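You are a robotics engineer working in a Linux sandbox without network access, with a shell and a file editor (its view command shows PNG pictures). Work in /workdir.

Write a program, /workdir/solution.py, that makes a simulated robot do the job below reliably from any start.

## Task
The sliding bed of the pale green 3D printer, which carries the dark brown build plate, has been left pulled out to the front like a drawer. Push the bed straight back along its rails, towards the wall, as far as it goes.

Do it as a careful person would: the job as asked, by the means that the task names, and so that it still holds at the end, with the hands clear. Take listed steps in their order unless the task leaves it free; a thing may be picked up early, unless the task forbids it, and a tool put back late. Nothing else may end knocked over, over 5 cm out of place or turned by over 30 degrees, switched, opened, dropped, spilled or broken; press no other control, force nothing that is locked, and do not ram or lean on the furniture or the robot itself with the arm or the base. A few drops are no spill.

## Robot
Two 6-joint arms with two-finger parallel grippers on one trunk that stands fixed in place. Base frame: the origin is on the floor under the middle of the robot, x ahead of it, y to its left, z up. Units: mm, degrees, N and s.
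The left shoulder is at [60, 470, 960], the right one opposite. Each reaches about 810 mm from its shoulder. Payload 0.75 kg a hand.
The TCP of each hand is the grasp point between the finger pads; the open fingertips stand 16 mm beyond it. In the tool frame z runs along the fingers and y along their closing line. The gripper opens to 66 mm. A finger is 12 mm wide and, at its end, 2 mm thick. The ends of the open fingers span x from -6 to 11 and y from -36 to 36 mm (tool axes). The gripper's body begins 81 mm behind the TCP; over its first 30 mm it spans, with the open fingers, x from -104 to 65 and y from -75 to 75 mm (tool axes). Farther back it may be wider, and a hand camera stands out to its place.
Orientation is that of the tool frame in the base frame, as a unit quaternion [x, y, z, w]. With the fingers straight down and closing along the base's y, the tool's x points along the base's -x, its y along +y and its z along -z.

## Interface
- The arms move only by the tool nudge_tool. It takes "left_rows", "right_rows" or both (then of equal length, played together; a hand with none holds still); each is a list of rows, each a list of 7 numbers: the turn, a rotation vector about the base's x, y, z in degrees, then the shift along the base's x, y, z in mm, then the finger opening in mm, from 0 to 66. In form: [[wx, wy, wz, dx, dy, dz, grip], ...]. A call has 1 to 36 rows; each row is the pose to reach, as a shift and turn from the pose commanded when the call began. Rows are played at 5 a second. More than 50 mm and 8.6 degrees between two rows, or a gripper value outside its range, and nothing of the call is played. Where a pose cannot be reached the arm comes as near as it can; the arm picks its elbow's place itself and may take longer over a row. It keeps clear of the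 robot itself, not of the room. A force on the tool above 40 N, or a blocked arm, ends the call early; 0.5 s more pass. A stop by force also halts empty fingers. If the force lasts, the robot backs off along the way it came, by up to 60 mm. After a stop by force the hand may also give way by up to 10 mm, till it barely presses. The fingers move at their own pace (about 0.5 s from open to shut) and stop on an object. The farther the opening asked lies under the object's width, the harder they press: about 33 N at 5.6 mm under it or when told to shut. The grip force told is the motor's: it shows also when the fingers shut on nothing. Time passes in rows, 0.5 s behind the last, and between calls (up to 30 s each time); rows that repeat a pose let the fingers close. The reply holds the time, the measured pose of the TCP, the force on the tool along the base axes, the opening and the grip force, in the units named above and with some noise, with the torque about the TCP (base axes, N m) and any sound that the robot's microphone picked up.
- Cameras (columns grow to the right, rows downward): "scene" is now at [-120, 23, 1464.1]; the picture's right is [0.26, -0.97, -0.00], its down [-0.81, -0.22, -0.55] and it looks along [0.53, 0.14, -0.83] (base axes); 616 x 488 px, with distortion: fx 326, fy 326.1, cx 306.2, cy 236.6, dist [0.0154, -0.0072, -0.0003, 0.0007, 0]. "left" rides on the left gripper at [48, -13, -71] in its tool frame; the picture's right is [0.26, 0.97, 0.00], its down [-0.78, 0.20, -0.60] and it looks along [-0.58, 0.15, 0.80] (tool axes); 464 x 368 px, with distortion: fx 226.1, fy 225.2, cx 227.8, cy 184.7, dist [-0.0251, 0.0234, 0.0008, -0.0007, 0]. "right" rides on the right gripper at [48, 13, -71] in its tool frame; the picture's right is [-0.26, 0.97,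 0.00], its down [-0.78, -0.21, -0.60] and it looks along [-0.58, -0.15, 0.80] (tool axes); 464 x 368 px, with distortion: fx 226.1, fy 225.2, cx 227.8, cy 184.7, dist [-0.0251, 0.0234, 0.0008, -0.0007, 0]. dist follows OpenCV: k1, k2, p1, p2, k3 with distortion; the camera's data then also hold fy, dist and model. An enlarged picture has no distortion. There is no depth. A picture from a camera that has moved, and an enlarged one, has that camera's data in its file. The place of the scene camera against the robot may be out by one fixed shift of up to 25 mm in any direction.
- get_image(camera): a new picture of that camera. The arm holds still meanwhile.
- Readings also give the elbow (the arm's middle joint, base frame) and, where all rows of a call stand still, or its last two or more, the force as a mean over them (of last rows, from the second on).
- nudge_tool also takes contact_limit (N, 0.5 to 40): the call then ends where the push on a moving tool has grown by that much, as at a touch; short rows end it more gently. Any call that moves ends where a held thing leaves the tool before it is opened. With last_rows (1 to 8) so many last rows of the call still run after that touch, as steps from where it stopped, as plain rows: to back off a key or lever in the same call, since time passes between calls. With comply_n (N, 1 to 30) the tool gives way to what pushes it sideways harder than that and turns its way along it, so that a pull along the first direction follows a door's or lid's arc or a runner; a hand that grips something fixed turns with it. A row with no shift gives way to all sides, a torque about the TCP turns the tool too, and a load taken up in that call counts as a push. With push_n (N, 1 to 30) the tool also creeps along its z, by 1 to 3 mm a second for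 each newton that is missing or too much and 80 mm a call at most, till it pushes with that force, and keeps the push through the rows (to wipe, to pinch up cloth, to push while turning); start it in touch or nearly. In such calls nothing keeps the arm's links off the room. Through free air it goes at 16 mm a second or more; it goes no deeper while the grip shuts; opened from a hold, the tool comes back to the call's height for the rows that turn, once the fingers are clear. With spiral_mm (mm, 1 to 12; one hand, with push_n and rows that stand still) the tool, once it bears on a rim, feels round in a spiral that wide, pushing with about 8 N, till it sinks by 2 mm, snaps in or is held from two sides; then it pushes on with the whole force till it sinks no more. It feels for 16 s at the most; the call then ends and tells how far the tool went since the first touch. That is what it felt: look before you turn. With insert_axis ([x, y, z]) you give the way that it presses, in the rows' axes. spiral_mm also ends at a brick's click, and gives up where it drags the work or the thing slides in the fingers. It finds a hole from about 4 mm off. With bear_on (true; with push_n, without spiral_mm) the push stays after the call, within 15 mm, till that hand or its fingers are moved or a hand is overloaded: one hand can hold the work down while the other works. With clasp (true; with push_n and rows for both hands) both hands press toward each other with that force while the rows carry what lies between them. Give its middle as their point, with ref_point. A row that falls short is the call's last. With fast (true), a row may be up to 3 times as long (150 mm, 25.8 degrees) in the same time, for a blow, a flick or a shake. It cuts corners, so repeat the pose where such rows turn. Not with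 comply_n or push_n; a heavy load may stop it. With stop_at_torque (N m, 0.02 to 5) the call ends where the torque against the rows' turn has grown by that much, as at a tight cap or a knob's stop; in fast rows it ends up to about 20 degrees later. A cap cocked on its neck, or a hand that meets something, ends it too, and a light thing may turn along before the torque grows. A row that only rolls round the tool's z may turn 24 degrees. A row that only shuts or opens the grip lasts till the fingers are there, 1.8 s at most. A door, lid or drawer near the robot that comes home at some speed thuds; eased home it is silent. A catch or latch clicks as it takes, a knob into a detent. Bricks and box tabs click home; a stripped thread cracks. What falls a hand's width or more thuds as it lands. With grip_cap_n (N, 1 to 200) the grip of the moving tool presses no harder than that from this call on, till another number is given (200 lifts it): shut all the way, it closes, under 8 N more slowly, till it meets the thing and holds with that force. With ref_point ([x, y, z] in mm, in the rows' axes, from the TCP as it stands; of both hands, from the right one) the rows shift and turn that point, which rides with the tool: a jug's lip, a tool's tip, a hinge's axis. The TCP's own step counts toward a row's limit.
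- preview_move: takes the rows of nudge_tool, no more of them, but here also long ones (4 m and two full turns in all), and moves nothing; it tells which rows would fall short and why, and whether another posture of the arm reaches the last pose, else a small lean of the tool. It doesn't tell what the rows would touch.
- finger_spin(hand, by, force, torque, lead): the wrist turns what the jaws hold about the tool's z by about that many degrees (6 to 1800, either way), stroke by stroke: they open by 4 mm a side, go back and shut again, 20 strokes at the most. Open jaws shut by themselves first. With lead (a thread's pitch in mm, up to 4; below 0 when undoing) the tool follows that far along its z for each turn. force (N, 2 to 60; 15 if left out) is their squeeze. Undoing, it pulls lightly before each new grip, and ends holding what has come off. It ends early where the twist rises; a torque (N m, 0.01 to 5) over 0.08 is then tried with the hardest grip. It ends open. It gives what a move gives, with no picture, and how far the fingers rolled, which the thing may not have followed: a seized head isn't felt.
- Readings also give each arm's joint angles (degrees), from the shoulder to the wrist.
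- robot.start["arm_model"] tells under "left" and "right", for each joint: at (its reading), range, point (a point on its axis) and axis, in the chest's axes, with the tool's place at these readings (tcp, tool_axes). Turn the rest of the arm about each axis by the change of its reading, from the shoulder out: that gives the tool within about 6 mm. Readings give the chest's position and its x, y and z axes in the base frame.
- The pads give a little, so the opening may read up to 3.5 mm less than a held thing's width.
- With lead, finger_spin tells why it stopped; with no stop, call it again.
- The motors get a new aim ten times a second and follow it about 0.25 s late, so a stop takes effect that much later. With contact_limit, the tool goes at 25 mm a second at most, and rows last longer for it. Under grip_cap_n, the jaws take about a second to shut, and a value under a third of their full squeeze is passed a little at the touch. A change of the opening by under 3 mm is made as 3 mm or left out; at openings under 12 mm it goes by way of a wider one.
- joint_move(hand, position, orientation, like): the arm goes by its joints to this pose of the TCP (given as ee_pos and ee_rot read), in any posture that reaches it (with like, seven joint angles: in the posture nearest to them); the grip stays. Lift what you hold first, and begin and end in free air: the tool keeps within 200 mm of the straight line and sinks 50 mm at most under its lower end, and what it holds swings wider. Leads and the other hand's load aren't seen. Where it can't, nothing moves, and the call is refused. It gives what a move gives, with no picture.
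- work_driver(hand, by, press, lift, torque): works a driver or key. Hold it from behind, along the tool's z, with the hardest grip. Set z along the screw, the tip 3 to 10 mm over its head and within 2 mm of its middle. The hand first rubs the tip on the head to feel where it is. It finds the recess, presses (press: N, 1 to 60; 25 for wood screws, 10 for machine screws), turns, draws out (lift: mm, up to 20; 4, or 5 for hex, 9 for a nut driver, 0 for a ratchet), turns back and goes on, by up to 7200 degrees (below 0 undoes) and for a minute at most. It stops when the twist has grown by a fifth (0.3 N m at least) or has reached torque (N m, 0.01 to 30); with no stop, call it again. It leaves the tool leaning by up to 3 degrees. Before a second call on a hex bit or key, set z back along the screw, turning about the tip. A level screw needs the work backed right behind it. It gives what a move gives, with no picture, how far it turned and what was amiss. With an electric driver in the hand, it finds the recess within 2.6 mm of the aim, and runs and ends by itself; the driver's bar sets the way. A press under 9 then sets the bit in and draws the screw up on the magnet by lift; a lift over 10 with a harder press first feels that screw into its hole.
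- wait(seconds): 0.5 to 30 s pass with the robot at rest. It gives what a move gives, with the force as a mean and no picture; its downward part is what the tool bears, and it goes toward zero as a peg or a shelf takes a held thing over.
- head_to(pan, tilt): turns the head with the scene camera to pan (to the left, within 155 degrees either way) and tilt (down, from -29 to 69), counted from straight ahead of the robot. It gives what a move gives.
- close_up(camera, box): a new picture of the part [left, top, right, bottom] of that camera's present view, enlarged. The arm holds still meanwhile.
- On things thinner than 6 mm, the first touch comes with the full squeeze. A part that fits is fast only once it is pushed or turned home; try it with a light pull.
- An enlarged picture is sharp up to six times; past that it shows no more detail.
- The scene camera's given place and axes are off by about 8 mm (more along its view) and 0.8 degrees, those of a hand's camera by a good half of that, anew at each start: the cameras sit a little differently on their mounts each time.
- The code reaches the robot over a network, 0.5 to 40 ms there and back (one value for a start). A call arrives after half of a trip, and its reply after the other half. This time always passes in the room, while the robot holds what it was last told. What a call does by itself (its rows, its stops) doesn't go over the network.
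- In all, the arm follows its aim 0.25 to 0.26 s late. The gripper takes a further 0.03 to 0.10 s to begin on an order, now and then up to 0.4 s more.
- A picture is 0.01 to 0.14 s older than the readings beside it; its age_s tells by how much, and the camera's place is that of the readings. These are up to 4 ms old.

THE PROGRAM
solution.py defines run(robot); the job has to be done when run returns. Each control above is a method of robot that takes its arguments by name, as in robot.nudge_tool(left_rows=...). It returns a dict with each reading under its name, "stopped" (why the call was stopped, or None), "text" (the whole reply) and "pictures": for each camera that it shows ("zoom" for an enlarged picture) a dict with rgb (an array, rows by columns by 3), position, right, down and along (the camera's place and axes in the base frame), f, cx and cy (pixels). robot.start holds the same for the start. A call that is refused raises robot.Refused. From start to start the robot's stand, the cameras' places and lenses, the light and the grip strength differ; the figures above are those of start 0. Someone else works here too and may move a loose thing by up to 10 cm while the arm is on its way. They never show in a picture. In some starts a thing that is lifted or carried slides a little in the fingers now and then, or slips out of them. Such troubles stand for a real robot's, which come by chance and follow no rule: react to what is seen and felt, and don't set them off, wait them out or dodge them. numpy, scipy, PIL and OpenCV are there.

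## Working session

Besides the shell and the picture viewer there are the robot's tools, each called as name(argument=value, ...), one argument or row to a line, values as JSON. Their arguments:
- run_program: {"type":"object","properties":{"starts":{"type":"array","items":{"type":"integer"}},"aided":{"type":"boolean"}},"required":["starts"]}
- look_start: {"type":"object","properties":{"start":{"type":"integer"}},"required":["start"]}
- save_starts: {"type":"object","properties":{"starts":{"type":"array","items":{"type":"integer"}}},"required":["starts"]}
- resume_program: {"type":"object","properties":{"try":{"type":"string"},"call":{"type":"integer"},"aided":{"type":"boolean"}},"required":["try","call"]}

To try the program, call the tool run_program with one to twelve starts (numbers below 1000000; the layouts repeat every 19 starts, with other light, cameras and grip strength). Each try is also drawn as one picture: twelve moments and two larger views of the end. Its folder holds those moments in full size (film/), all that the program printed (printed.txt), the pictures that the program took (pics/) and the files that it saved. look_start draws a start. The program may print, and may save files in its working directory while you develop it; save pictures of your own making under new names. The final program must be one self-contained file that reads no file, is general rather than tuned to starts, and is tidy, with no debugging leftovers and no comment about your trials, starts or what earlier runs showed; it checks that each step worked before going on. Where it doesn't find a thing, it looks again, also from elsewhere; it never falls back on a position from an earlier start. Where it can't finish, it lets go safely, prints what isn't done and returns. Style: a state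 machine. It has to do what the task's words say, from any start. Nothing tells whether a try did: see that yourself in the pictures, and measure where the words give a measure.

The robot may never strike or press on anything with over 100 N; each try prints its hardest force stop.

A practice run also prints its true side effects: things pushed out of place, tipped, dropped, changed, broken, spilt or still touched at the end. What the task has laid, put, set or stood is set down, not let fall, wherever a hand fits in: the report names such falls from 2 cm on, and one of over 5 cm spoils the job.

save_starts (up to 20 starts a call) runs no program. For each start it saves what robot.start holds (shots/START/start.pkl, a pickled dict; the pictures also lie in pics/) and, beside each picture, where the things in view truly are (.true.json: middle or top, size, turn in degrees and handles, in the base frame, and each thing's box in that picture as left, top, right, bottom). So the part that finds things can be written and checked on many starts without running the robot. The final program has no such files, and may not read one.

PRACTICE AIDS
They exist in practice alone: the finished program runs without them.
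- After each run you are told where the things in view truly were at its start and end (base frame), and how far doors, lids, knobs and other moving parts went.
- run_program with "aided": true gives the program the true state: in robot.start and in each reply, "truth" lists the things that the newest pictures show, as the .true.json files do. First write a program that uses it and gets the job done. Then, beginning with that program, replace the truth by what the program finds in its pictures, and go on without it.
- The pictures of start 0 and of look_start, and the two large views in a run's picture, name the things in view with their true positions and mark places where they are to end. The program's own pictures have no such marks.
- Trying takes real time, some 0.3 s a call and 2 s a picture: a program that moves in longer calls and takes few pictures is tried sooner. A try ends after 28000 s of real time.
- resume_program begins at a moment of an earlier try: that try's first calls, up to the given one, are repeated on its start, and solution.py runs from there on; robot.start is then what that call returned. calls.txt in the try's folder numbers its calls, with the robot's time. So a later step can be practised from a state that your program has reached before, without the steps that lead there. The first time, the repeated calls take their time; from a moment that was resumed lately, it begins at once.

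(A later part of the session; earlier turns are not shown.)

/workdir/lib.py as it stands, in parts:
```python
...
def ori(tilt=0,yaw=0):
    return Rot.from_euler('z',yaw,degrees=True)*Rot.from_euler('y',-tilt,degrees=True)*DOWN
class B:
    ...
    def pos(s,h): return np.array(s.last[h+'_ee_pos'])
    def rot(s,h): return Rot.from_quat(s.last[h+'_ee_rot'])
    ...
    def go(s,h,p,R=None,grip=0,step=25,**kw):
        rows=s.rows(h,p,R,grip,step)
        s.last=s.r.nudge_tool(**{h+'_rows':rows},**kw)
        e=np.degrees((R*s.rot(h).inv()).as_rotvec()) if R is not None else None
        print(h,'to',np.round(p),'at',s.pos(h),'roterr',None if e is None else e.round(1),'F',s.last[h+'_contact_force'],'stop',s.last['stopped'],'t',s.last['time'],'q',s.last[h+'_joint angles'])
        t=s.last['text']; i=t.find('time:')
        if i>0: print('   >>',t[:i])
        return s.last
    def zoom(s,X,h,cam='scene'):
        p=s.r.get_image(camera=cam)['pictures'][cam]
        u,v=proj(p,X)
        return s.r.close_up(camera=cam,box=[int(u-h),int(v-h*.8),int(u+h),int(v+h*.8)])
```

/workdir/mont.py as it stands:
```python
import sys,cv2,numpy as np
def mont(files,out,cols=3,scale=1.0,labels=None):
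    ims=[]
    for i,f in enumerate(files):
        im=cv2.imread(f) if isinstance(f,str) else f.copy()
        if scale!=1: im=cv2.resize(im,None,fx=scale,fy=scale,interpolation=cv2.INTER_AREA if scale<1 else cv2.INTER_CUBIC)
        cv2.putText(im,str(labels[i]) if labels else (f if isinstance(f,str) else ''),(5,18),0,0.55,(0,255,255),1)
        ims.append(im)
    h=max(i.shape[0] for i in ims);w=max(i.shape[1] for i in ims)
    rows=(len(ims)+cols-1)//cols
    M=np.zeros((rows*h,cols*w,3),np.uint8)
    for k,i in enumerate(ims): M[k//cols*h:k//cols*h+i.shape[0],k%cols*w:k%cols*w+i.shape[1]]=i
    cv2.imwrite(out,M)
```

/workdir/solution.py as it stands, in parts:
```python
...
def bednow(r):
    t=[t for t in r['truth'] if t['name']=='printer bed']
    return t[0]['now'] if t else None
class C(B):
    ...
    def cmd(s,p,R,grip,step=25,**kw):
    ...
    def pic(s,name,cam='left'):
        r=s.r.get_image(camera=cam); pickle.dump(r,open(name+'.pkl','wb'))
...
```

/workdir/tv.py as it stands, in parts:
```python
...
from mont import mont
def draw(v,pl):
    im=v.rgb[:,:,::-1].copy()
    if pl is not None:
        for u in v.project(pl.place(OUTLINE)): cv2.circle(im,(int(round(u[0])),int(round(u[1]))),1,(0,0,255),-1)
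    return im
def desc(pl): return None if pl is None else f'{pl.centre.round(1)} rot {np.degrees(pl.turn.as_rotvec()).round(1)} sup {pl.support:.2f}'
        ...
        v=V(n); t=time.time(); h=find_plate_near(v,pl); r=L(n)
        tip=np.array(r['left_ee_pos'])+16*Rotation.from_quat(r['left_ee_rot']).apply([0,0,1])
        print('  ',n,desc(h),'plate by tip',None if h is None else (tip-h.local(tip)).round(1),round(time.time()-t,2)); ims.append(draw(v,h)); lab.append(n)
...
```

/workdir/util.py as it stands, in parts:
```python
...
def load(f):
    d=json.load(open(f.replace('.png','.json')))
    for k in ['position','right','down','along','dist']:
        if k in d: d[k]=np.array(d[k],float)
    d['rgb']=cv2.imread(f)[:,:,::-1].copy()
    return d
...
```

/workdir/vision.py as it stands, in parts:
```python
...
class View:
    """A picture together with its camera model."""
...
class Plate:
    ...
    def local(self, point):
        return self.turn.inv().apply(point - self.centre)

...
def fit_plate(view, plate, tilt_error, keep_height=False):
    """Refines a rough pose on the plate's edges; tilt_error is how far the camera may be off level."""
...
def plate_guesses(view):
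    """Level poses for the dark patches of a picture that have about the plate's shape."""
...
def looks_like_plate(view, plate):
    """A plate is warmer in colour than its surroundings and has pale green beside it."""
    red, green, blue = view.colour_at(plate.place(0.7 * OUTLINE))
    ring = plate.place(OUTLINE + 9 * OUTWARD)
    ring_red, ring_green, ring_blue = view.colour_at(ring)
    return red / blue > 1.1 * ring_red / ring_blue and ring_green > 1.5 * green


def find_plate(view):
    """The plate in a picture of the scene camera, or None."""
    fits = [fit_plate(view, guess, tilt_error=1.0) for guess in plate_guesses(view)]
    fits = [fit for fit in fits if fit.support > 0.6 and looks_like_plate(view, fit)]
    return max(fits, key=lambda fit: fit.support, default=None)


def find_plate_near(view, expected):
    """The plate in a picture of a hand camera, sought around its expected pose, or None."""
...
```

View /workdir/viz/a.png

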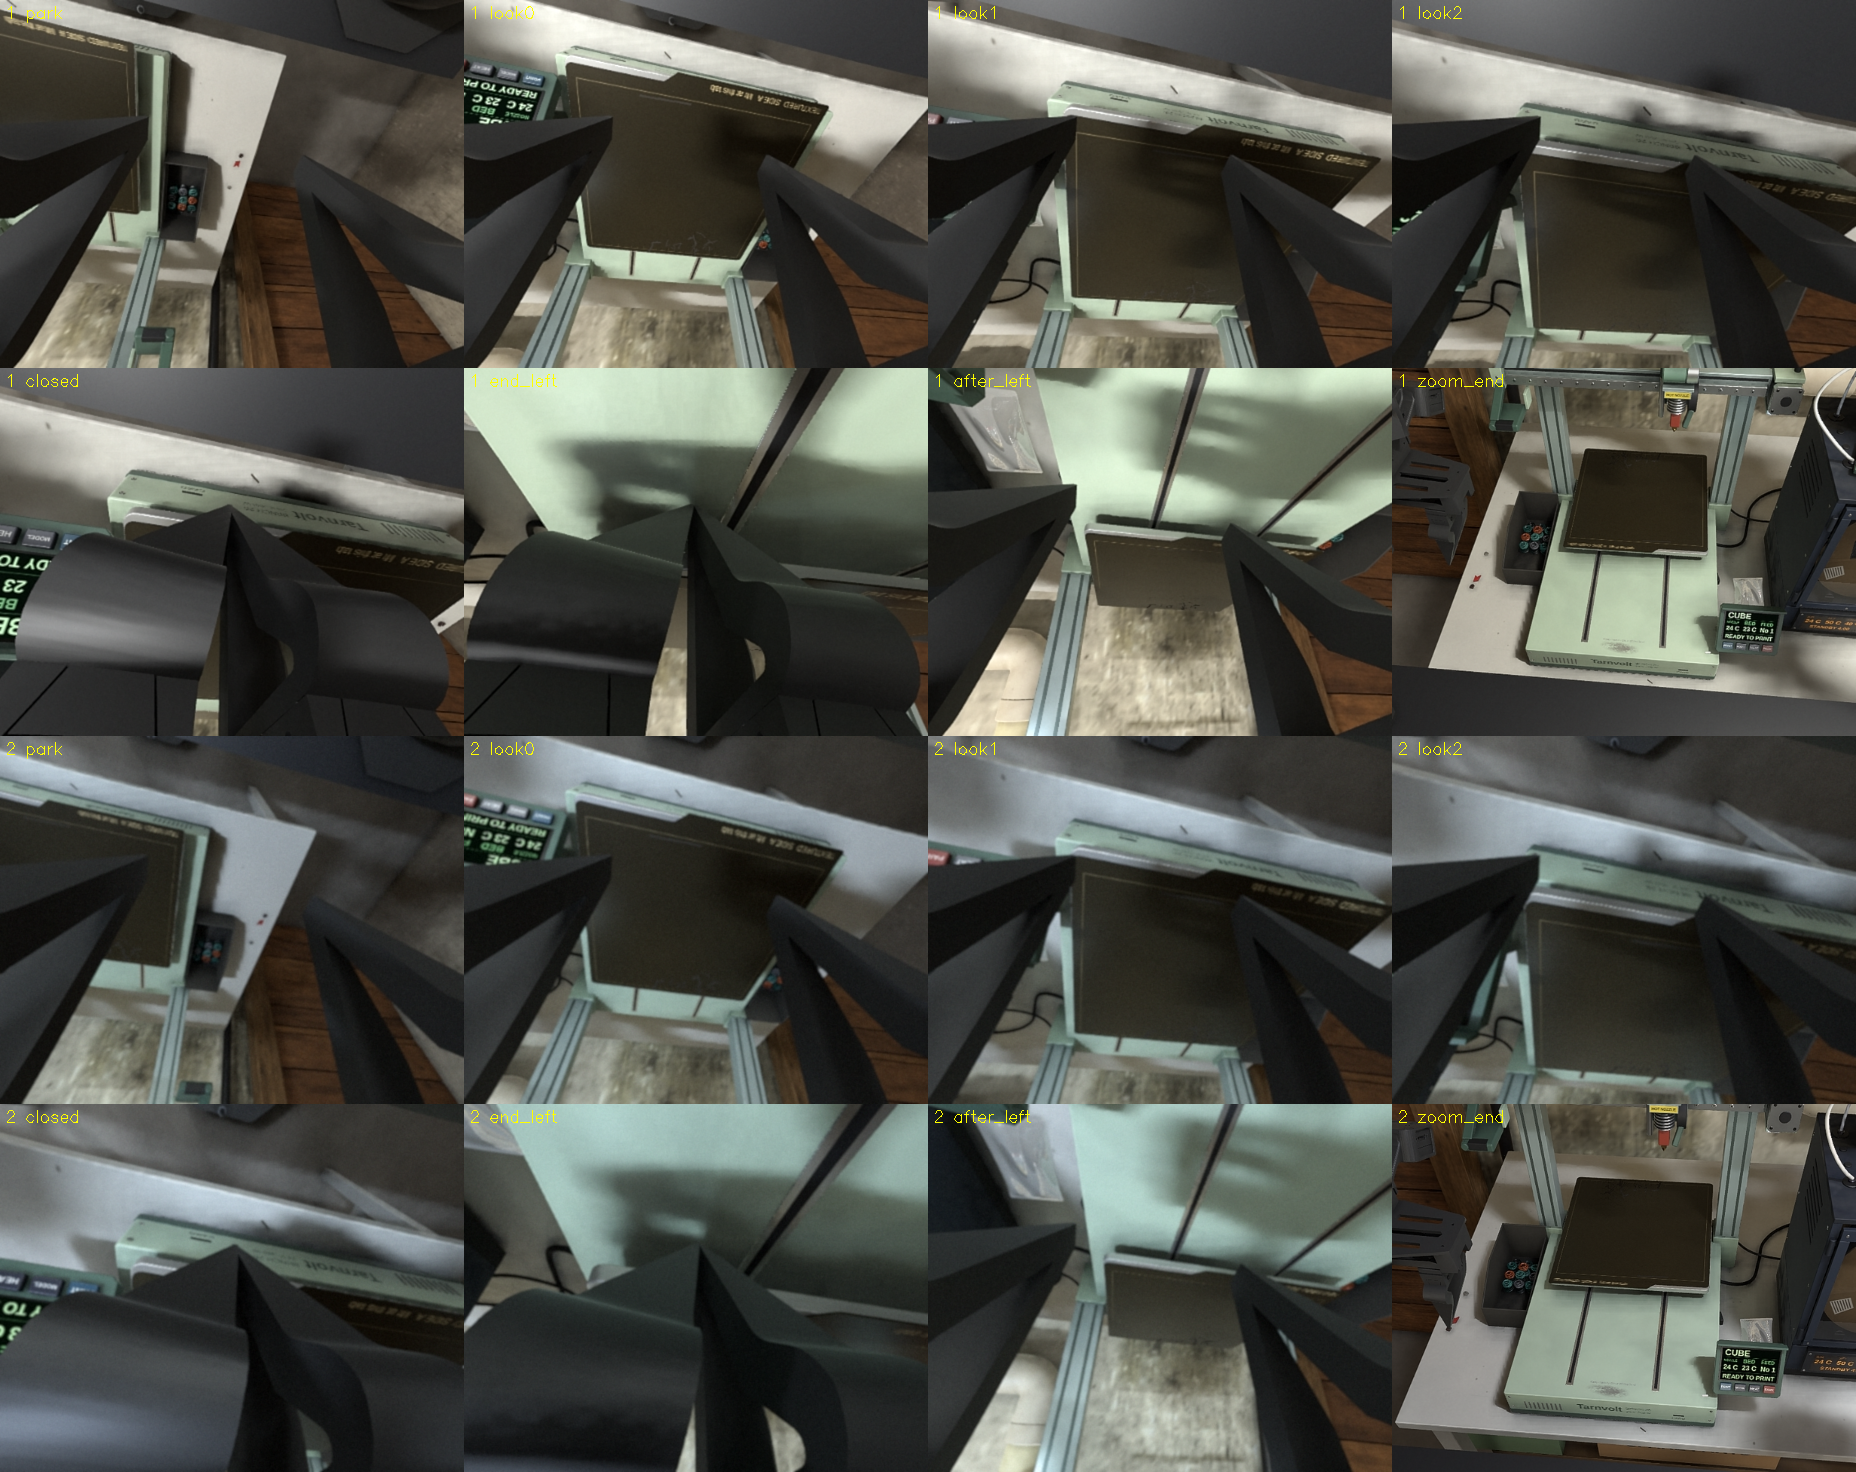

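```bash
cd /workdir; python3 - <<'E'
s=open('tv.py').read()
s=s.replace("""tip=np.array(r['left_ee_pos'])+16*Rotation.from_quat(r['left_ee_rot']).apply([0,0,1])""","tip=v.position+TIPC@v.axes")
s=s.replace("def draw(","""_s=pickle.load(open('shots/0/start.pkl','rb')); _v=View(_s['pictures']['left'])
TIPC=_v.axes@(np.array(_s['left_ee_pos'])+16*Rotation.from_quat(_s['left_ee_rot']).apply([0,0,1])-_v.position)
def draw(""")
open('tv.py','w').write(s)
E
python3 tv.py runs/005_start1 runs/005_start2
```

```text
runs/005_start1 [[365.0, 56.0, 836.0]]
   scene [364.3  47.1 864. ] rot [-0.2 -0.8  0.2] sup 0.91 0.09
   zoom_end [577.7  44.8 865.3] rot [-0.1 -0.9 -0.2] sup 0.83 0.22
   zoom [364.8  45.3 862.8] rot [-0.1 -1.3 -0.2] sup 1.00 0.1
   look0 [347.   45.6 838.6] rot [-3.3  0.8  2.4] sup 0.76 plate by tip [349.9  48.5 841.7] 0.42
   look1 [344.5  49.6 837.9] rot [-2.9  1.3  2.9] sup 0.75 plate by tip [349.9  46.2 844.9] 0.46
   look2 [343.3  51.9 837.9] rot [-2.8  1.2  3.2] sup 0.67 plate by tip [348.5  45.2 844.8] 0.49
runs/005_start2 [[415.0, 106.0, 836.0]]
   scene [424.8 106.8 849.9] rot [-0.2 -1.   0.1] sup 0.83 0.2
   zoom_end [633.  105.6 855.5] rot [-0.2 -0.6 -0. ] sup 0.89 0.15
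   zoom [420.5 105.3 853.9] rot [-0.3 -1.   0. ] sup 0.86 0.13
   look0 [395.4 108.6 843.7] rot [-1.7  2.   1.5] sup 0.79 plate by tip [401.1 109.2 849.3] 0.35
   look1 [396.2 110.7 844.4] rot [-1.1  2.4  2.3] sup 0.72 plate by tip [402.1 106.2 851.9] 0.48
   look2 [396.  112.1 844.9] rot [-1.   2.2  2.2] sup 0.59 plate by tip [400.3 106.7 852.4] 0.44
```

View /workdir/viz/a.png

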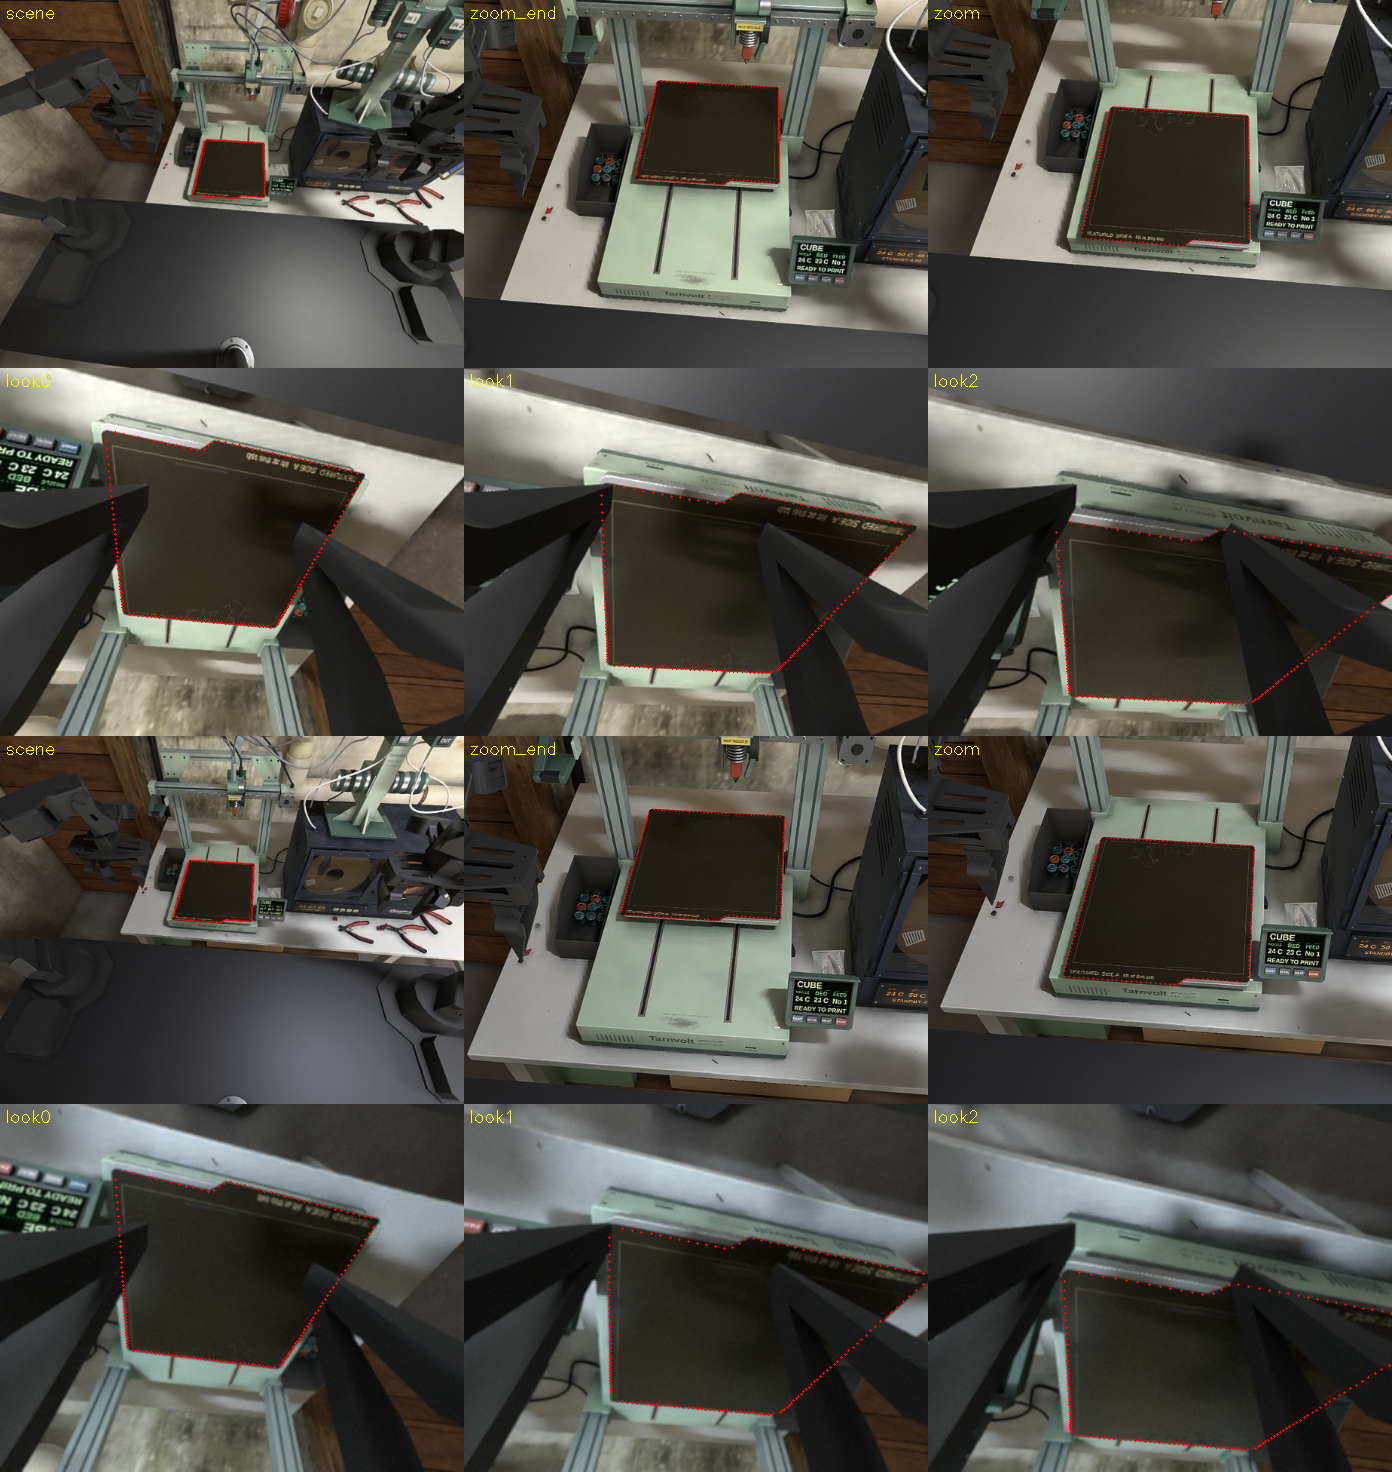

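```bash
cd /workdir; cat > ts.py <<'E'
from tv import *
for k in sorted(int(x.split('/')[1]) for x in glob.glob('shots/*/start.pkl')):
    d=pickle.load(open(f'shots/{k}/start.pkl','rb'))
    c=[t['centre'] for t in json.load(open(f'shots/{k}/pics/000_scene.true.json'))['things'] if t['name']=='printer bed'][0]
    v=View(d['pictures']['scene']); pl=find_plate(v)
    g=[fit_plate(v,x,1.0) for x in plate_guesses(v)]
    print(k,desc(pl),None if pl is None else (pl.centre-c-[-7,-1,9]).round(0),[(round(x.support,2),int(looks_like_plate(v,x))) for x in g])
E
python3 ts.py
sed -n '/^import pickle/,/^def run/p' body.py | head -n -1 > cls.py
cat > body.py <<'E'
def run(robot):
    b=C(robot)
    bed=[t for t in robot.start['truth'] if t['name']=='printer bed'][0]
    H=np.array(bed['handles'][0])+[0,12,0]
    robot.head_to(pan=5,tilt=55)
    p=b.pos('right')
    r=b.go('right',[190,p[1]-20,p[2]+10],None,66)
    b.go('right',[170,-300,1100],ori(),66)
    b.cmd([210,280,1080],ori(),66)
    b.pic('scene','scene')
    pickle.dump(b.zoom(H+[130,90,0],130),open('zoom.pkl','wb'))
    pl=find_plate(View(pickle.load(open('zoom.pkl','rb'))['pictures']['zoom']))
    tipf=lambda: b.pos('left')+16*b.rot('left').apply([0,0,1])
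    for i,d in enumerate([[-10,50,160],[-20,10,90]]):
        b.cmd(H+d,ori(),66)
        b.pic(f'look{i}')
        h=find_plate_near(View(pickle.load(open(f'look{i}.pkl','rb'))['pictures']['left']),pl)
        P=tipf()-h.local(tipf())
        print('LOOK',i,P.round(1),np.degrees(h.turn.as_rotvec()).round(1),h.support)
    T=P+[-120,-84,16]
    b.cmd(T+[0,0,25],ori(),0)
    for z in range(15,-30,-5):
        b.cmd(T+[0,0,z],ori(),0,step=3)
    zt=tipf()[2]
    print('TOUCH',zt,'vision',P[2])
    b.cmd(T+[0,0,25],ori(),0)
    for dz in [8,5,2,-1,-4,-7]:
        b.cmd([T[0]-60,T[1],zt+16+dz+10],ori(),0)
        b.cmd([T[0]-60,T[1],zt+16+dz-2],ori(),0)
        b.cmd([T[0]-45,T[1],b.cp[2]],ori(),0)
        b.cmd([T[0]-30,T[1],b.cp[2]+zt+dz-tipf()[2]],ori(),0)
        z0=tipf()[2]
        r=b.cmd([T[0]+5,T[1],b.cp[2]],ori(),0,step=6)
        print('PASS',dz,round(z0-zt,1),round(tipf()[2]-zt,1),bednow(r))
        if bednow(r)>-45: break
        b.cmd(b.cp+[0,0,20],ori(),0)
    b.cmd(b.cp+[-30,0,60],ori(),0)
E
cat vision.py lib.py cls.py body.py > solution.py
```

```text
0 [357.8 113.8 837.7] rot [-0.3  0.4  0.4] sup 0.91 [-0.  9. -7.] [(np.float64(0.91), 1), (np.float64(0.91), 1)]
1 [365.2  46.5 862.5] rot [-0.  -0.8  0.1] sup 0.84 [ 7. -8. 17.] [(np.float64(0.75), 1), (np.float64(0.84), 1)]
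2 None None []
4 [368.3  71.4 849.8] rot [ 0.3 -0.4  1.2] sup 0.93 [10. 16.  5.] [(0.0, 0), (np.float64(0.92), 1), (np.float64(0.93), 1)]
5 [408.7 113.8 843.7] rot [-0.3 -0.7  0. ] sup 0.87 [ 1.  9. -1.] [(np.float64(0.87), 1), (np.float64(0.87), 1), (np.float64(0.87), 1)]
6 [360.2 110.3 842.5] rot [ 0.6  0.3 -0.9] sup 0.95 [ 2.  5. -2.] [(np.float64(0.94), 1), (np.float64(0.95), 1), (np.float64(0.93), 1)]
7 [366.3  56.8 848.7] rot [-0.3 -0.  -0.4] sup 0.79 [8. 2. 4.] [(0.0, 0), (np.float64(0.79), 1), (np.float64(0.42), 1), (np.float64(0.45), 1)]
8 [408.  106.5 859. ] rot [ 0.1 -0.1  0. ] sup 0.83 [ 0.  2. 14.] [(np.float64(0.83), 1), (np.float64(0.82), 1)]
9 [358.2  46.9 852.5] rot [-0.7 -0.3  0.5] sup 0.98 [ 0. -8.  8.] [(np.float64(0.98), 1), (np.float64(0.98), 1), (np.float64(0.98), 1), (0.0, 0)]
10 [422.7 107.3 850.4] rot [-0.3 -0.8  1.1] sup 0.79 [15.  2.  5.] [(0.0, 0), (np.float64(0.79), 1), (np.float64(0.79), 1)]
11 [366.7  46.1 848.4] rot [-0.4  0.  -0.1] sup 0.85 [ 9. -9.  3.] [(np.float64(0.85), 1), (np.float64(0.85), 1), (np.float64(0.83), 1)]
12 [409.8 118.1 841.9] rot [ 0.4 -0.6 -0.1] sup 0.79 [ 2. 13. -3.] [(np.float64(0.79), 1)]
13 [364.8  69.9 857.3] rot [-0.3 -0.3  0.7] sup 0.87 [ 7. 15. 12.] [(np.float64(0.87), 1), (np.float64(0.53), 1)]
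14 None None []
16 None None []
17 [357.1  43.3 856.1] rot [-0.4  0.  -0. ] sup 0.86 [ -1. -12.  11.] [(np.float64(0.86), 1)]
18 [399.1 118.4 841. ] rot [ 0.4  0.5 -0.2] sup 0.95 [-9. 13. -4.] [(np.float64(0.95), 1), (np.float64(0.95), 1)]
```

run_program(
  starts=[1,2,6],
  aided=true,
)

```text
start 1: the program ran to its end; ended at 57 s after 58 calls; force stops 0; side effects: printer bed was not taken as far as it goes; picture: runs/006_start1/film.png
truly, at the start (base frame, mm): printer bed middle [365.0, 56.0, 836.0], slid to -50.0 (shut -50.0, open 160.0); dryer tube middle [391.0, -201.0, 1188.0]; textured build plate middle [358.0, 55.0, 845.0], turned -90.0 degrees; filament spool middle [385.0, -316.0, 951.0], turned -90.0 degrees; print head middle [508.0, 1.0, 1120.0], slid to -0.0 (shut -180.0, open 75.0); printer gantry middle [549.0, 45.0, 1085.0], slid to 200.0 (shut 0.0, open 210.0); feed tube middle [429.0, -153.0, 1285.0]; printer park key middle [250.0, -163.0, 845.0], slid to -0.0 (shut 0.0, open 2.0); left unload key middle [347.0, -265.0, 1299.0], slid to -0.0 (shut 0.0, open 2.0); printer heat key middle [250.0, -143.0, 845.0], slid to -0.0 (shut 0.0, open 2.0); printer model key middle [250.0, -123.0, 845.0], slid to -0.0 (shut 0.0, open 2.0); dryer tube middle [495.0, -247.0, 1195.0]; printer print key middle [250.0, -103.0, 845.0], slid to -0.0 (shut 0.0, open 2.0); filament feeder middle [422.0, -326.0, 1222.0], turned -107.0 degrees; left feed key middle [347.0, -265.0, 1325.0], slid to -0.0 (shut 0.0, open 2.0); feed tube middle [443.0, -71.0, 1294.0]
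truly, at the end (base frame, mm): printer bed middle [378.0, 56.0, 836.0], slid to -37.0 (shut -50.0, open 160.0); printer print key middle [250.0, -103.0, 845.0], slid to -0.0 (shut 0.0, open 2.0); printer model key middle [250.0, -123.0, 845.0], slid to -0.0 (shut 0.0, open 2.0); printer heat key middle [250.0, -143.0, 845.0], slid to -0.0 (shut 0.0, open 2.0); filament snippet middle [219.0, 12.0, 761.0], turned -125.0 degrees; printer park key middle [250.0, -163.0, 845.0], slid to -0.0 (shut 0.0, open 2.0); textured build plate middle [371.0, 54.0, 845.0], turned -90.0 degrees; printer power switch middle [420.0, -98.0, 794.0], turned to 14.0 degrees (shut -14.0, open 14.0); right unload key middle [326.0, -332.0, 1299.0], slid to -0.0 (shut 0.0, open 2.0); dryer tube middle [391.0, -204.0, 1180.0]; dryer door middle [331.0, -443.0, 958.0], turned to 0.0 degrees (shut 0.0, open 92.0); right feeder spindle middle [401.0, -388.0, 1184.0], turned to 0.0 degrees (shut 0.0, open 360.0); filament spool middle [385.0, -316.0, 951.0], turned -90.0 degrees; left unload key middle [347.0, -265.0, 1299.0], slid to -0.0 (shut 0.0, open 2.0); right feed key middle [326.0, -332.0, 1325.0], slid to -0.0 (shut 0.0, open 2.0); small zip bag middle [407.0, -161.0, 765.0], turned -90.0 degrees
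truly, parts that move: printer bed slides from -50 (shut) to 160 (open) mm: -50 at the start, -50 to -37 on the way, -37 at the end; print head slides from -180 (shut) to 75 (open) mm: -0 at the start, -0 to -0 on the way, -0 at the end; printer gantry slides from 0 (shut) to 210 (open) mm: 200 at the start, 200 to 200 on the way, 200 at the end; printer park key slides from 0 (shut) to 2 (open) mm: -0 at the start, -0 to -0 on the way, -0 at the end; left unload key slides from 0 (shut) to 2 (open) mm: -0 at the start, -0 to -0 on the way, -0 at the end; printer heat key slides from 0 (shut) to 2 (open) mm: -0 at the start, -0 to -0 on the way, -0 at the end; printer model key slides from 0 (shut) to 2 (open) mm: -0 at the start, -0 to -0 on the way, -0 at the end; printer print key slides from 0 (shut) to 2 (open) mm: -0 at the start, -0 to -0 on the way, -0 at the end
0.  -0.5  0.1] F [-8.2, 23.5, -1.7] bed -47.7  []
PASS 2 3.1 11.6 -47.7
cmd [235.2 -38.6 892.4] err [-2.8  4.7 -8.2] tip [232.5 -33.6 868.2] re [ 1.  -0.2  0.1] F [-5.2, 14.7, -5.4] bed -47.7  []
cmd [170.2 -38.6 872.6] err [  0.2   6.  -15.6] tip [170.4 -32.1 841. ] re [ 1.9 -0.1  0.1] F [5.5, -24.8, -2.6] bed -47.7  []
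cmd [170.2 -38.6 860.6] err [ 0.   4.8 -7.5] tip [170.3 -33.5 837.1] re [ 1.1 -0.2  0.1] F [4.8, -17.8, -0.7] bed -47.7  []
cmd [185.2 -38.6 860.6] err [-3.   6.4 -5.5] tip [182.3 -31.9 839.1] re [ 0.9 -0.2  0.1] F [-2.8, 13.4, -3.6] bed -47.7  []
cmd [200.2 -38.6 868.1] err [-2.9  4.8 -1.6] tip [197.4 -33.7 850.5] re [ 0.5 -0.3  0.2] F [-5.5, 18.3, -3.2] bed -47.7  []
cmd [235.2 -38.6 868.1] err [-2.   3.5  2.9] tip [233.3 -35.1 855. ] re [ 0.  -0.5  0.1] F [-8.2, 22.8, -0.9] bed -47.7  []
PASS -1 2.9 7.4 -47.7
cmd [235.2 -38.6 888.1] err [-2.3  4.6 -8.2] tip [233.  -33.7 863.9] re [ 0.9 -0.2  0.1] F [-4.5, 14.0, -4.7] bed -47.7  []
cmd [170.2 -38.6 869.6] err [ -0.4   3.  -13.8] tip [169.8 -35.1 839.8] re [1.9 0.  0. ] F [5.8, -26.0, -2.9] bed -47.7  []
cmd [170.2 -38.6 857.6] err [-0.3  2.4 -5.9] tip [170.  -35.8 835.7] re [ 1.3 -0.2  0.1] F [5.9, -18.8, 3.5] bed -47.7  []
cmd [185.2 -38.6 857.6] err [-4.3  3.7 -4.4] tip [181.  -34.6 837.2] re [ 1.  -0.2  0.2] F [-3.9, 15.2, -4.1] bed -47.7  []
cmd [200.2 -38.6 864. ] err [-4.   3.1 -2. ] tip [196.3 -35.4 846. ] re [ 0.5 -0.2  0.2] F [-4.4, 17.4, -3.2] bed -47.7  []
cmd [235.2 -38.6 864. ] err [-2.9  2.5  3. ] tip [232.4 -36.1 851. ] re [ 0.  -0.3  0.2] F [-9.1, 22.4, -2.1] bed -47.7  []
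PASS -4 -1.6 3.4 -47.7
cmd [235.2 -38.6 884. ] err [ -3.8   4.5 -10.4] tip [231.4 -33.8 857.6] re [ 1.1 -0.1  0.2] F [-4.5, 13.3, -4.6] bed -47.7  []
cmd [170.2 -38.6 866.6] err [ -0.7   3.6 -14.1] tip [169.5 -34.5 836.5] re [1.9 0.  0.1] F [5.5, -25.5, -3.4] bed -47.9  []
cmd [170.2 -38.6 854.6] err [-1.1  3.8 -2.8] tip [169.2 -34.4 835.8] re [ 1.3 -0.2  0. ] F [4.6, -19.3, 4.8] bed -47.9  []
cmd [185.2 -38.6 854.6] err [-4.1  5.6 -1.7] tip [181.2 -32.7 836.9] re [ 0.9 -0.2  0.2] F [-3.6, 15.1, -1.0] bed -47.9  []
cmd [200.2 -38.6 858.3] err [-3.4  3.2  3.3] tip [196.9 -35.4 845.6] re [ 0.  -0.3  0.2] F [-5.9, 21.1, -1.3] bed -47.9  []
cmd [235.2 -38.6 858.3] err [-9.7  1.6  2.1] tip [225.5 -36.9 844.4] re [ 0.2  0.  -0.3] F [-11.6, 23.7, 0.3] bed -37.6  []
PASS -7 -2.0 -3.2 -37.6
cmd [205.2 -38.6 918.3] err [ -1.4   6.2 -18.6] tip [203.7 -31.8 883.7] re [2.2 0.3 0.1] F [-0.6, 1.6, -8.0] bed -37.0  []

start 2: the program ran to its end; ended at 58 s after 58 calls; force stops 0; side effects: printer bed was not taken as far as it goes; picture: runs/006_start2/film.png
truly, at the start (base frame, mm): printer bed middle [415.0, 106.0, 836.0], slid to -50.0 (shut -50.0, open 160.0); printer park key middle [300.0, -113.0, 845.0], slid to -0.0 (shut 0.0, open 2.0); printer heat key middle [300.0, -93.0, 845.0], slid to -0.0 (shut 0.0, open 2.0); printer model key middle [300.0, -73.0, 845.0], slid to -0.0 (shut 0.0, open 2.0); printer print key middle [300.0, -53.0, 845.0], slid to -0.0 (shut 0.0, open 2.0); filament spool middle [435.0, -266.0, 951.0], turned -90.0 degrees; filament offcut middle [300.0, -26.0, 819.0], turned -85.0 degrees; dryer tube middle [437.0, -179.0, 1184.0]; outer left roller middle [496.0, -214.0, 860.0], turned to -0.6 degrees (shut 0.0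, open 360.0); printer power switch middle [470.0, -48.0, 794.0], turned to 14.0 degrees (shut -14.0, open 14.0); small zip bag middle [457.0, -111.0, 765.0], turned -90.0 degrees; textured build plate middle [408.0, 105.0, 845.0], turned -90.0 degrees; dryer run key middle [373.0, -315.0, 816.0], slid to -0.0 (shut 0.0, open 2.0); left feeder spindle middle [490.0, -231.0, 1184.0], turned to -0.0 degrees (shut 0.0, open 360.0); dryer door middle [381.0, -393.0, 958.0], turned to 0.0 degrees (shut 0.0, open 92.0); dryer plus key middle [373.0, -337.0, 816.0], slid to -0.0 (shut 0.0, open 2.0)
truly, at the end (base frame, mm): printer bed middle [426.0, 106.0, 836.0], slid to -39.3 (shut -50.0, open 160.0); printer print key middle [300.0, -53.0, 845.0], slid to -0.0 (shut 0.0, open 2.0); printer model key middle [300.0, -73.0, 845.0], slid to -0.0 (shut 0.0, open 2.0); printer heat key middle [300.0, -93.0, 845.0], slid to -0.0 (shut 0.0, open 2.0); filament snippet middle [269.0, 62.0, 761.0], turned -125.0 degrees; printer park key middle [300.0, -113.0, 845.0], slid to -0.0 (shut 0.0, open 2.0); textured build plate middle [419.0, 104.0, 845.0], turned -90.0 degrees; printer power switch middle [470.0, -48.0, 794.0], turned to 14.0 degrees (shut -14.0, open 14.0); small zip bag middle [457.0, -111.0, 765.0], turned -90.0 degrees; dryer door middle [381.0, -393.0, 958.0], turned to 0.0 degrees (shut 0.0, open 92.0); dryer tube middle [437.0, -179.0, 1184.0]; left unload key middle [402.0, -262.0, 1299.0], slid to -0.0 (shut 0.0, open 2.0); right unload key middle [402.0, -333.0, 1299.0], slid to -0.0 (shut 0.0, open 2.0); dryer tube middle [433.0, -438.0, 1169.0]; filament spool middle [435.0, -266.0, 951.0], turned -90.0 degrees; left feed key middle [402.0, -262.0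, 1325.0], slid to -0.0 (shut 0.0, open 2.0)
truly, parts that move: printer bed slides from -50 (shut) to 160 (open) mm: -50 at the start, -50 to -39.3 on the way, -39.3 at the end; printer park key slides from 0 (shut) to 2 (open) mm: -0 at the start, -0 to -0 on the way, -0 at the end; printer heat key slides from 0 (shut) to 2 (open) mm: -0 at the start, -0 to -0 on the way, -0 at the end; printer model key slides from 0 (shut) to 2 (open) mm: -0 at the start, -0 to -0 on the way, -0 at the end; printer print key slides from 0 (shut) to 2 (open) mm: -0 at the start, -0 to -0 on the way, -0 at the end; outer left roller turns from 0 (shut) to 360 (open) degrees: -0.6 at the start, -0.6 to -0.6 on the way, -0.6 at the end; printer power switch turns from -14 (shut) to 14 (open) degrees: 14 at the start, 14 to 14 on the way, 14 at the end; dryer run key slides from 0 (shut) to 2 (open) mm: -0 at the start, -0 to -0 on the way, -0 at the end
 26.2 854.4] re [-0.3 -0.5 -0.1] F [-8.7, 18.1, -1.0] bed -46.6  []
PASS 2 7.7 6.6 -46.6
cmd [287.   22.2 888.1] err [-3.9  5.2 -8.7] tip [283.1  27.6 863.4] re [ 0.8  0.1 -0.1] F [-5.5, 9.4, -5.8] bed -46.6  []
cmd [222.   22.2 872.8] err [ -0.2   5.7 -13.9] tip [221.7  28.3 842.9] re [1.5 0.3 0. ] F [7.3, -20.5, -3.6] bed -46.6  []
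cmd [222.   22.2 860.8] err [-0.6  4.6 -6. ] tip [221.4  27.  838.8] re [0.6 0.  0. ] F [5.7, -13.6, 0.3] bed -46.6  []
cmd [237.   22.2 860.8] err [-3.4  4.7 -1.7] tip [233.7  26.9 843.1] re [ 0.1 -0.2 -0.1] F [-6.1, 14.1, -2.0] bed -46.6  []
cmd [252.   22.2 864.5] err [-2.6  3.7  1.7] tip [249.5  25.8 850.2] re [-0.3 -0.5 -0.1] F [-8.1, 17.6, -0.7] bed -46.6  []
cmd [287.   22.2 864.5] err [-3.5  4.5  1.7] tip [283.6  26.6 850.2] re [-0.3 -0.5 -0.1] F [-9.9, 18.6, -0.1] bed -46.6  []
PASS -1 2.4 2.4 -46.6
cmd [287.   22.2 884.5] err [ -3.6   5.9 -10.9] tip [283.3  28.4 857.6] re [ 0.9  0.2 -0.2] F [-4.5, 8.8, -5.9] bed -46.6  []
cmd [222.   22.2 869.8] err [ -1.5   6.1 -14.1] tip [220.4  28.7 839.7] re [1.5 0.3 0. ] F [6.9, -20.3, -3.2] bed -46.6  []
cmd [222.   22.2 857.8] err [-2.1  5.4 -6.2] tip [219.9  27.8 835.6] re [0.7 0.  0. ] F [6.4, -14.0, -0.5] bed -46.6  []
cmd [237.   22.2 857.8] err [-5.5  5.9 -3. ] tip [231.6  28.2 838.8] re [ 0.2 -0.2 -0.1] F [-6.1, 13.9, -1.9] bed -46.6  []
cmd [252.   22.2 862.8] err [-3.8  5.2  2.3] tip [248.3  27.3 849.1] re [-0.3 -0.5 -0.1] F [-7.7, 16.0, 0.2] bed -46.6  []
cmd [287.   22.2 862.8] err [-2.9  5.   2. ] tip [284.2  27.1 848.8] re [-0.3 -0.5 -0.2] F [-9.6, 17.2, -0.1] bed -46.6  []
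PASS -4 1.3 1.0 -46.6
cmd [287.   22.2 882.8] err [-3.   5.4 -9.8] tip [284.   27.8 857. ] re [ 0.7  0.1 -0.1] F [-6.2, 9.7, -5.0] bed -46.6  []
cmd [222.   22.2 866.8] err [  1.1   5.8 -13.5] tip [223.   28.4 837.3] re [1.5 0.3 0. ] F [8.0, -20.1, -3.7] bed -46.6  []
cmd [222.   22.2 854.8] err [-0.1  4.5 -5.9] tip [221.9  26.9 832.9] re [0.6 0.  0. ] F [4.5, -13.6, 0.2] bed -46.6  []
cmd [237.   22.2 854.8] err [-4.1  5.6 -2.9] tip [232.9  27.9 835.9] re [ 0.3 -0.1 -0.1] F [-5.5, 12.9, -2.3] bed -46.6  []
cmd [252.   22.2 859.7] err [-4.   4.2  2.1] tip [248.1  26.3 845.8] re [-0.3 -0.3 -0.1] F [-8.0, 17.6, -1.1] bed -46.6  []
cmd [287.   22.2 859.7] err [-9.9  2.5  1.9] tip [277.1  24.6 845.6] re [-0.2  0.1 -0.5] F [-12.5, 18.1, 0.0] bed -39.7  []
PASS -7 -2.0 -2.2 -39.7
cmd [257.   22.2 919.7] err [ -2.4   6.1 -19.8] tip [254.4  28.8 883.9] re [1.8 0.7 0. ] F [-0.1, 1.5, -9.1] bed -39.3  []

start 6: the program ran to its end; ended at 52 s after 52 calls; force stops 0; side effects: printer bed was not taken as far as it goes; picture: runs/006_start6/film.png
truly, at the start (base frame, mm): printer bed middle [365.0, 106.0, 836.0], slid to -50.0 (shut -50.0, open 160.0); printer park key middle [250.0, -113.0, 845.0], slid to -0.0 (shut 0.0, open 2.0); printer heat key middle [250.0, -93.0, 845.0], slid to -0.0 (shut 0.0, open 2.0); printer model key middle [250.0, -73.0, 845.0], slid to -0.0 (shut 0.0, open 2.0); printer print key middle [250.0, -53.0, 845.0], slid to -0.0 (shut 0.0, open 2.0); filament spool middle [385.0, -266.0, 951.0], turned -90.0 degrees; dryer tube middle [393.0, -178.0, 1180.0]; print head middle [508.0, 51.0, 1120.0], slid to -0.0 (shut -180.0, open 75.0); outer left roller middle [446.0, -214.0, 860.0], turned to -0.6 degrees (shut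 0.0, open 360.0); printer gantry middle [549.0, 95.0, 1085.0], slid to 200.0 (shut 0.0, open 210.0); textured build plate middle [358.0, 105.0, 845.0], turned -90.0 degrees; left feeder spindle middle [440.0, -231.0, 1184.0], turned to 0.0 degrees (shut 0.0, open 360.0); small zip bag middle [407.0, -111.0, 765.0], turned -90.0 degrees; dryer run key middle [323.0, -315.0, 816.0], slid to -0.0 (shut 0.0, open 2.0); dryer door middle [331.0, -393.0, 958.0], turned to 0.0 degrees (shut 0.0, open 92.0); dryer tube middle [493.0, -203.0, 1195.0]
truly, at the end (base frame, mm): printer bed middle [376.0, 106.0, 836.0], slid to -39.1 (shut -50.0, open 160.0); printer print key middle [250.0, -53.0, 845.0], slid to -0.0 (shut 0.0, open 2.0); printer model key middle [250.0, -73.0, 845.0], slid to -0.0 (shut 0.0, open 2.0); printer heat key middle [250.0, -93.0, 845.0], slid to -0.0 (shut 0.0, open 2.0); printer park key middle [250.0, -113.0, 845.0], slid to -0.0 (shut 0.0, open 2.0); textured build plate middle [369.0, 103.0, 845.0], turned -90.0 degrees; printer power switch middle [420.0, -48.0, 794.0], turned to 14.0 degrees (shut -14.0, open 14.0); dryer door middle [331.0, -393.0, 958.0], turned to 0.0 degrees (shut 0.0, open 92.0); dryer tube middle [387.0, -179.0, 1184.0]; dryer tube middle [383.0, -438.0, 1169.0]; left unload key middle [352.0, -261.0, 1299.0], slid to -0.0 (shut 0.0, open 2.0); right unload key middle [352.0, -332.0, 1299.0], slid to -0.0 (shut 0.0, open 2.0); filament spool middle [385.0, -266.0, 951.0], turned -90.0 degrees; small zip bag middle [407.0, -111.0, 765.0], turned -90.0 degrees; left feed key middle [352.0, -261.0, 1325.0], slid to -0.0 (shut 0.0, open 2.0); right feed key middle [352.0, -332.0, 1325.0], slid to -0.0 (shut 0.0, open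 2.0)
truly, parts that move: printer bed slides from -50 (shut) to 160 (open) mm: -50 at the start, -50 to -39.1 on the way, -39.1 at the end; printer park key slides from 0 (shut) to 2 (open) mm: -0 at the start, -0 to -0 on the way, -0 at the end; printer heat key slides from 0 (shut) to 2 (open) mm: -0 at the start, -0 to -0 on the way, -0 at the end; printer model key slides from 0 (shut) to 2 (open) mm: -0 at the start, -0 to -0 on the way, -0 at the end; printer print key slides from 0 (shut) to 2 (open) mm: -0 at the start, -0 to -0 on the way, -0 at the end; print head slides from -180 (shut) to 75 (open) mm: -0 at the start, -0 to -0 on the way, -0 at the end; outer left roller turns from 0 (shut) to 360 (open) degrees: -0.6 at the start, -0.6 to -0.6 on the way, -0.6 at the end; printer gantry slides from 0 (shut) to 210 (open) mm: 200 at the start, 200 to 200 on the way, 200 at the end
-0.1] F [-8.5, 18.3, -1.2] bed -46.5  []
PASS 5 7.7 8.0 -46.5
cmd [245.7  15.6 885.9] err [ -3.6   5.9 -11.6] tip [242.   21.9 858.3] re [ 1.4  0.2 -0.1] F [-4.5, 8.5, -6.2] bed -46.5  []
cmd [180.7  15.6 870.3] err [ -0.1   4.9 -11.7] tip [180.6  20.9 842.6] re [ 1.6  0.1 -0.1] F [6.5, -20.0, -2.1] bed -46.5  []
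cmd [180.7  15.6 858.3] err [ 0.1  4.1 -4.2] tip [180.8  19.9 838.1] re [ 0.7 -0.1 -0.1] F [4.5, -13.0, 1.7] bed -46.5  []
cmd [195.7  15.6 858.3] err [-3.2  6.  -2.9] tip [192.6  21.7 839.4] re [ 0.5 -0.2  0. ] F [-4.6, 15.4, -1.3] bed -46.5  []
cmd [210.7  15.6 863.2] err [-3.5  5.6 -0.2] tip [207.3  21.2 847. ] re [ 0.1 -0.3 -0.1] F [-6.5, 18.1, -1.1] bed -46.5  []
cmd [245.7  15.6 863.2] err [-3.2  4.7  0.9] tip [242.6  20.3 848.1] re [ 0.1 -0.3 -0.1] F [-8.5, 17.9, -1.8] bed -46.5  []
PASS 2 4.7 5.8 -46.5
cmd [245.7  15.6 883.2] err [ -3.8   6.5 -12.3] tip [241.8  22.5 854.9] re [ 1.4  0.2 -0.1] F [-3.7, 7.3, -6.3] bed -46.5  []
cmd [180.7  15.6 867.3] err [  0.1   5.4 -11.1] tip [180.8  21.4 840.2] re [ 1.6  0.1 -0.1] F [6.2, -19.0, -3.0] bed -46.5  []
cmd [180.7  15.6 855.3] err [-0.8  4.  -2.9] tip [179.9  19.8 836.4] re [ 0.6 -0.1 -0.1] F [2.9, -12.9, 1.3] bed -46.5  []
cmd [195.7  15.6 855.3] err [-4.3  5.7 -1.2] tip [191.5  21.4 838.1] re [ 0.3 -0.2  0. ] F [-5.1, 16.0, -1.3] bed -46.5  []
cmd [210.7  15.6 858.5] err [-3.6  5.   1.1] tip [207.2  20.6 843.6] re [ 0.1 -0.3 -0.1] F [-5.9, 17.9, -0.2] bed -46.5  []
cmd [245.7  15.6 858.5] err [-3.   4.4  0.9] tip [242.8  20.  843.4] re [ 0.1 -0.3 -0.1] F [-8.1, 18.3, -0.4] bed -46.5  []
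PASS -1 1.3 1.1 -46.5
cmd [245.7  15.6 878.5] err [ -2.9   6.1 -11.5] tip [242.7  22.1 851. ] re [ 1.4  0.2 -0.1] F [-4.3, 8.8, -6.5] bed -46.5  []
cmd [180.7  15.6 864.3] err [ -0.2   4.9 -11.7] tip [180.5  20.9 836.6] re [ 1.5  0.1 -0.1] F [5.4, -19.6, -2.8] bed -46.5  []
cmd [180.7  15.6 852.3] err [-0.2  3.8 -3.3] tip [180.5  19.6 833. ] re [ 0.6 -0.1 -0.1] F [3.0, -10.5, 1.9] bed -46.5  []
cmd [195.7  15.6 852.3] err [-3.7  6.5 -2.6] tip [192.   22.2 833.7] re [ 0.5 -0.1  0. ] F [-4.9, 15.6, -1.5] bed -46.5  []
cmd [210.7  15.6 856.9] err [-3.7  5.7  0.4] tip [207.1  21.3 841.3] re [ 0.1 -0.3  0. ] F [-6.1, 17.8, -0.7] bed -46.5  []
cmd [245.7  15.6 856.9] err [-9.7  3.3  0.3] tip [235.9  19.  841.2] re [ 0.2  0.2 -0.5] F [-10.8, 18.5, -0.8] bed -39.6  []
PASS -4 -1.0 -1.1 -39.6
cmd [215.7  15.6 916.9] err [ -1.5   6.7 -17.8] tip [214.1  22.8 883.1] re [ 1.9  0.5 -0.1] F [-0.7, 3.7, -8.9] bed -39.1  []
```

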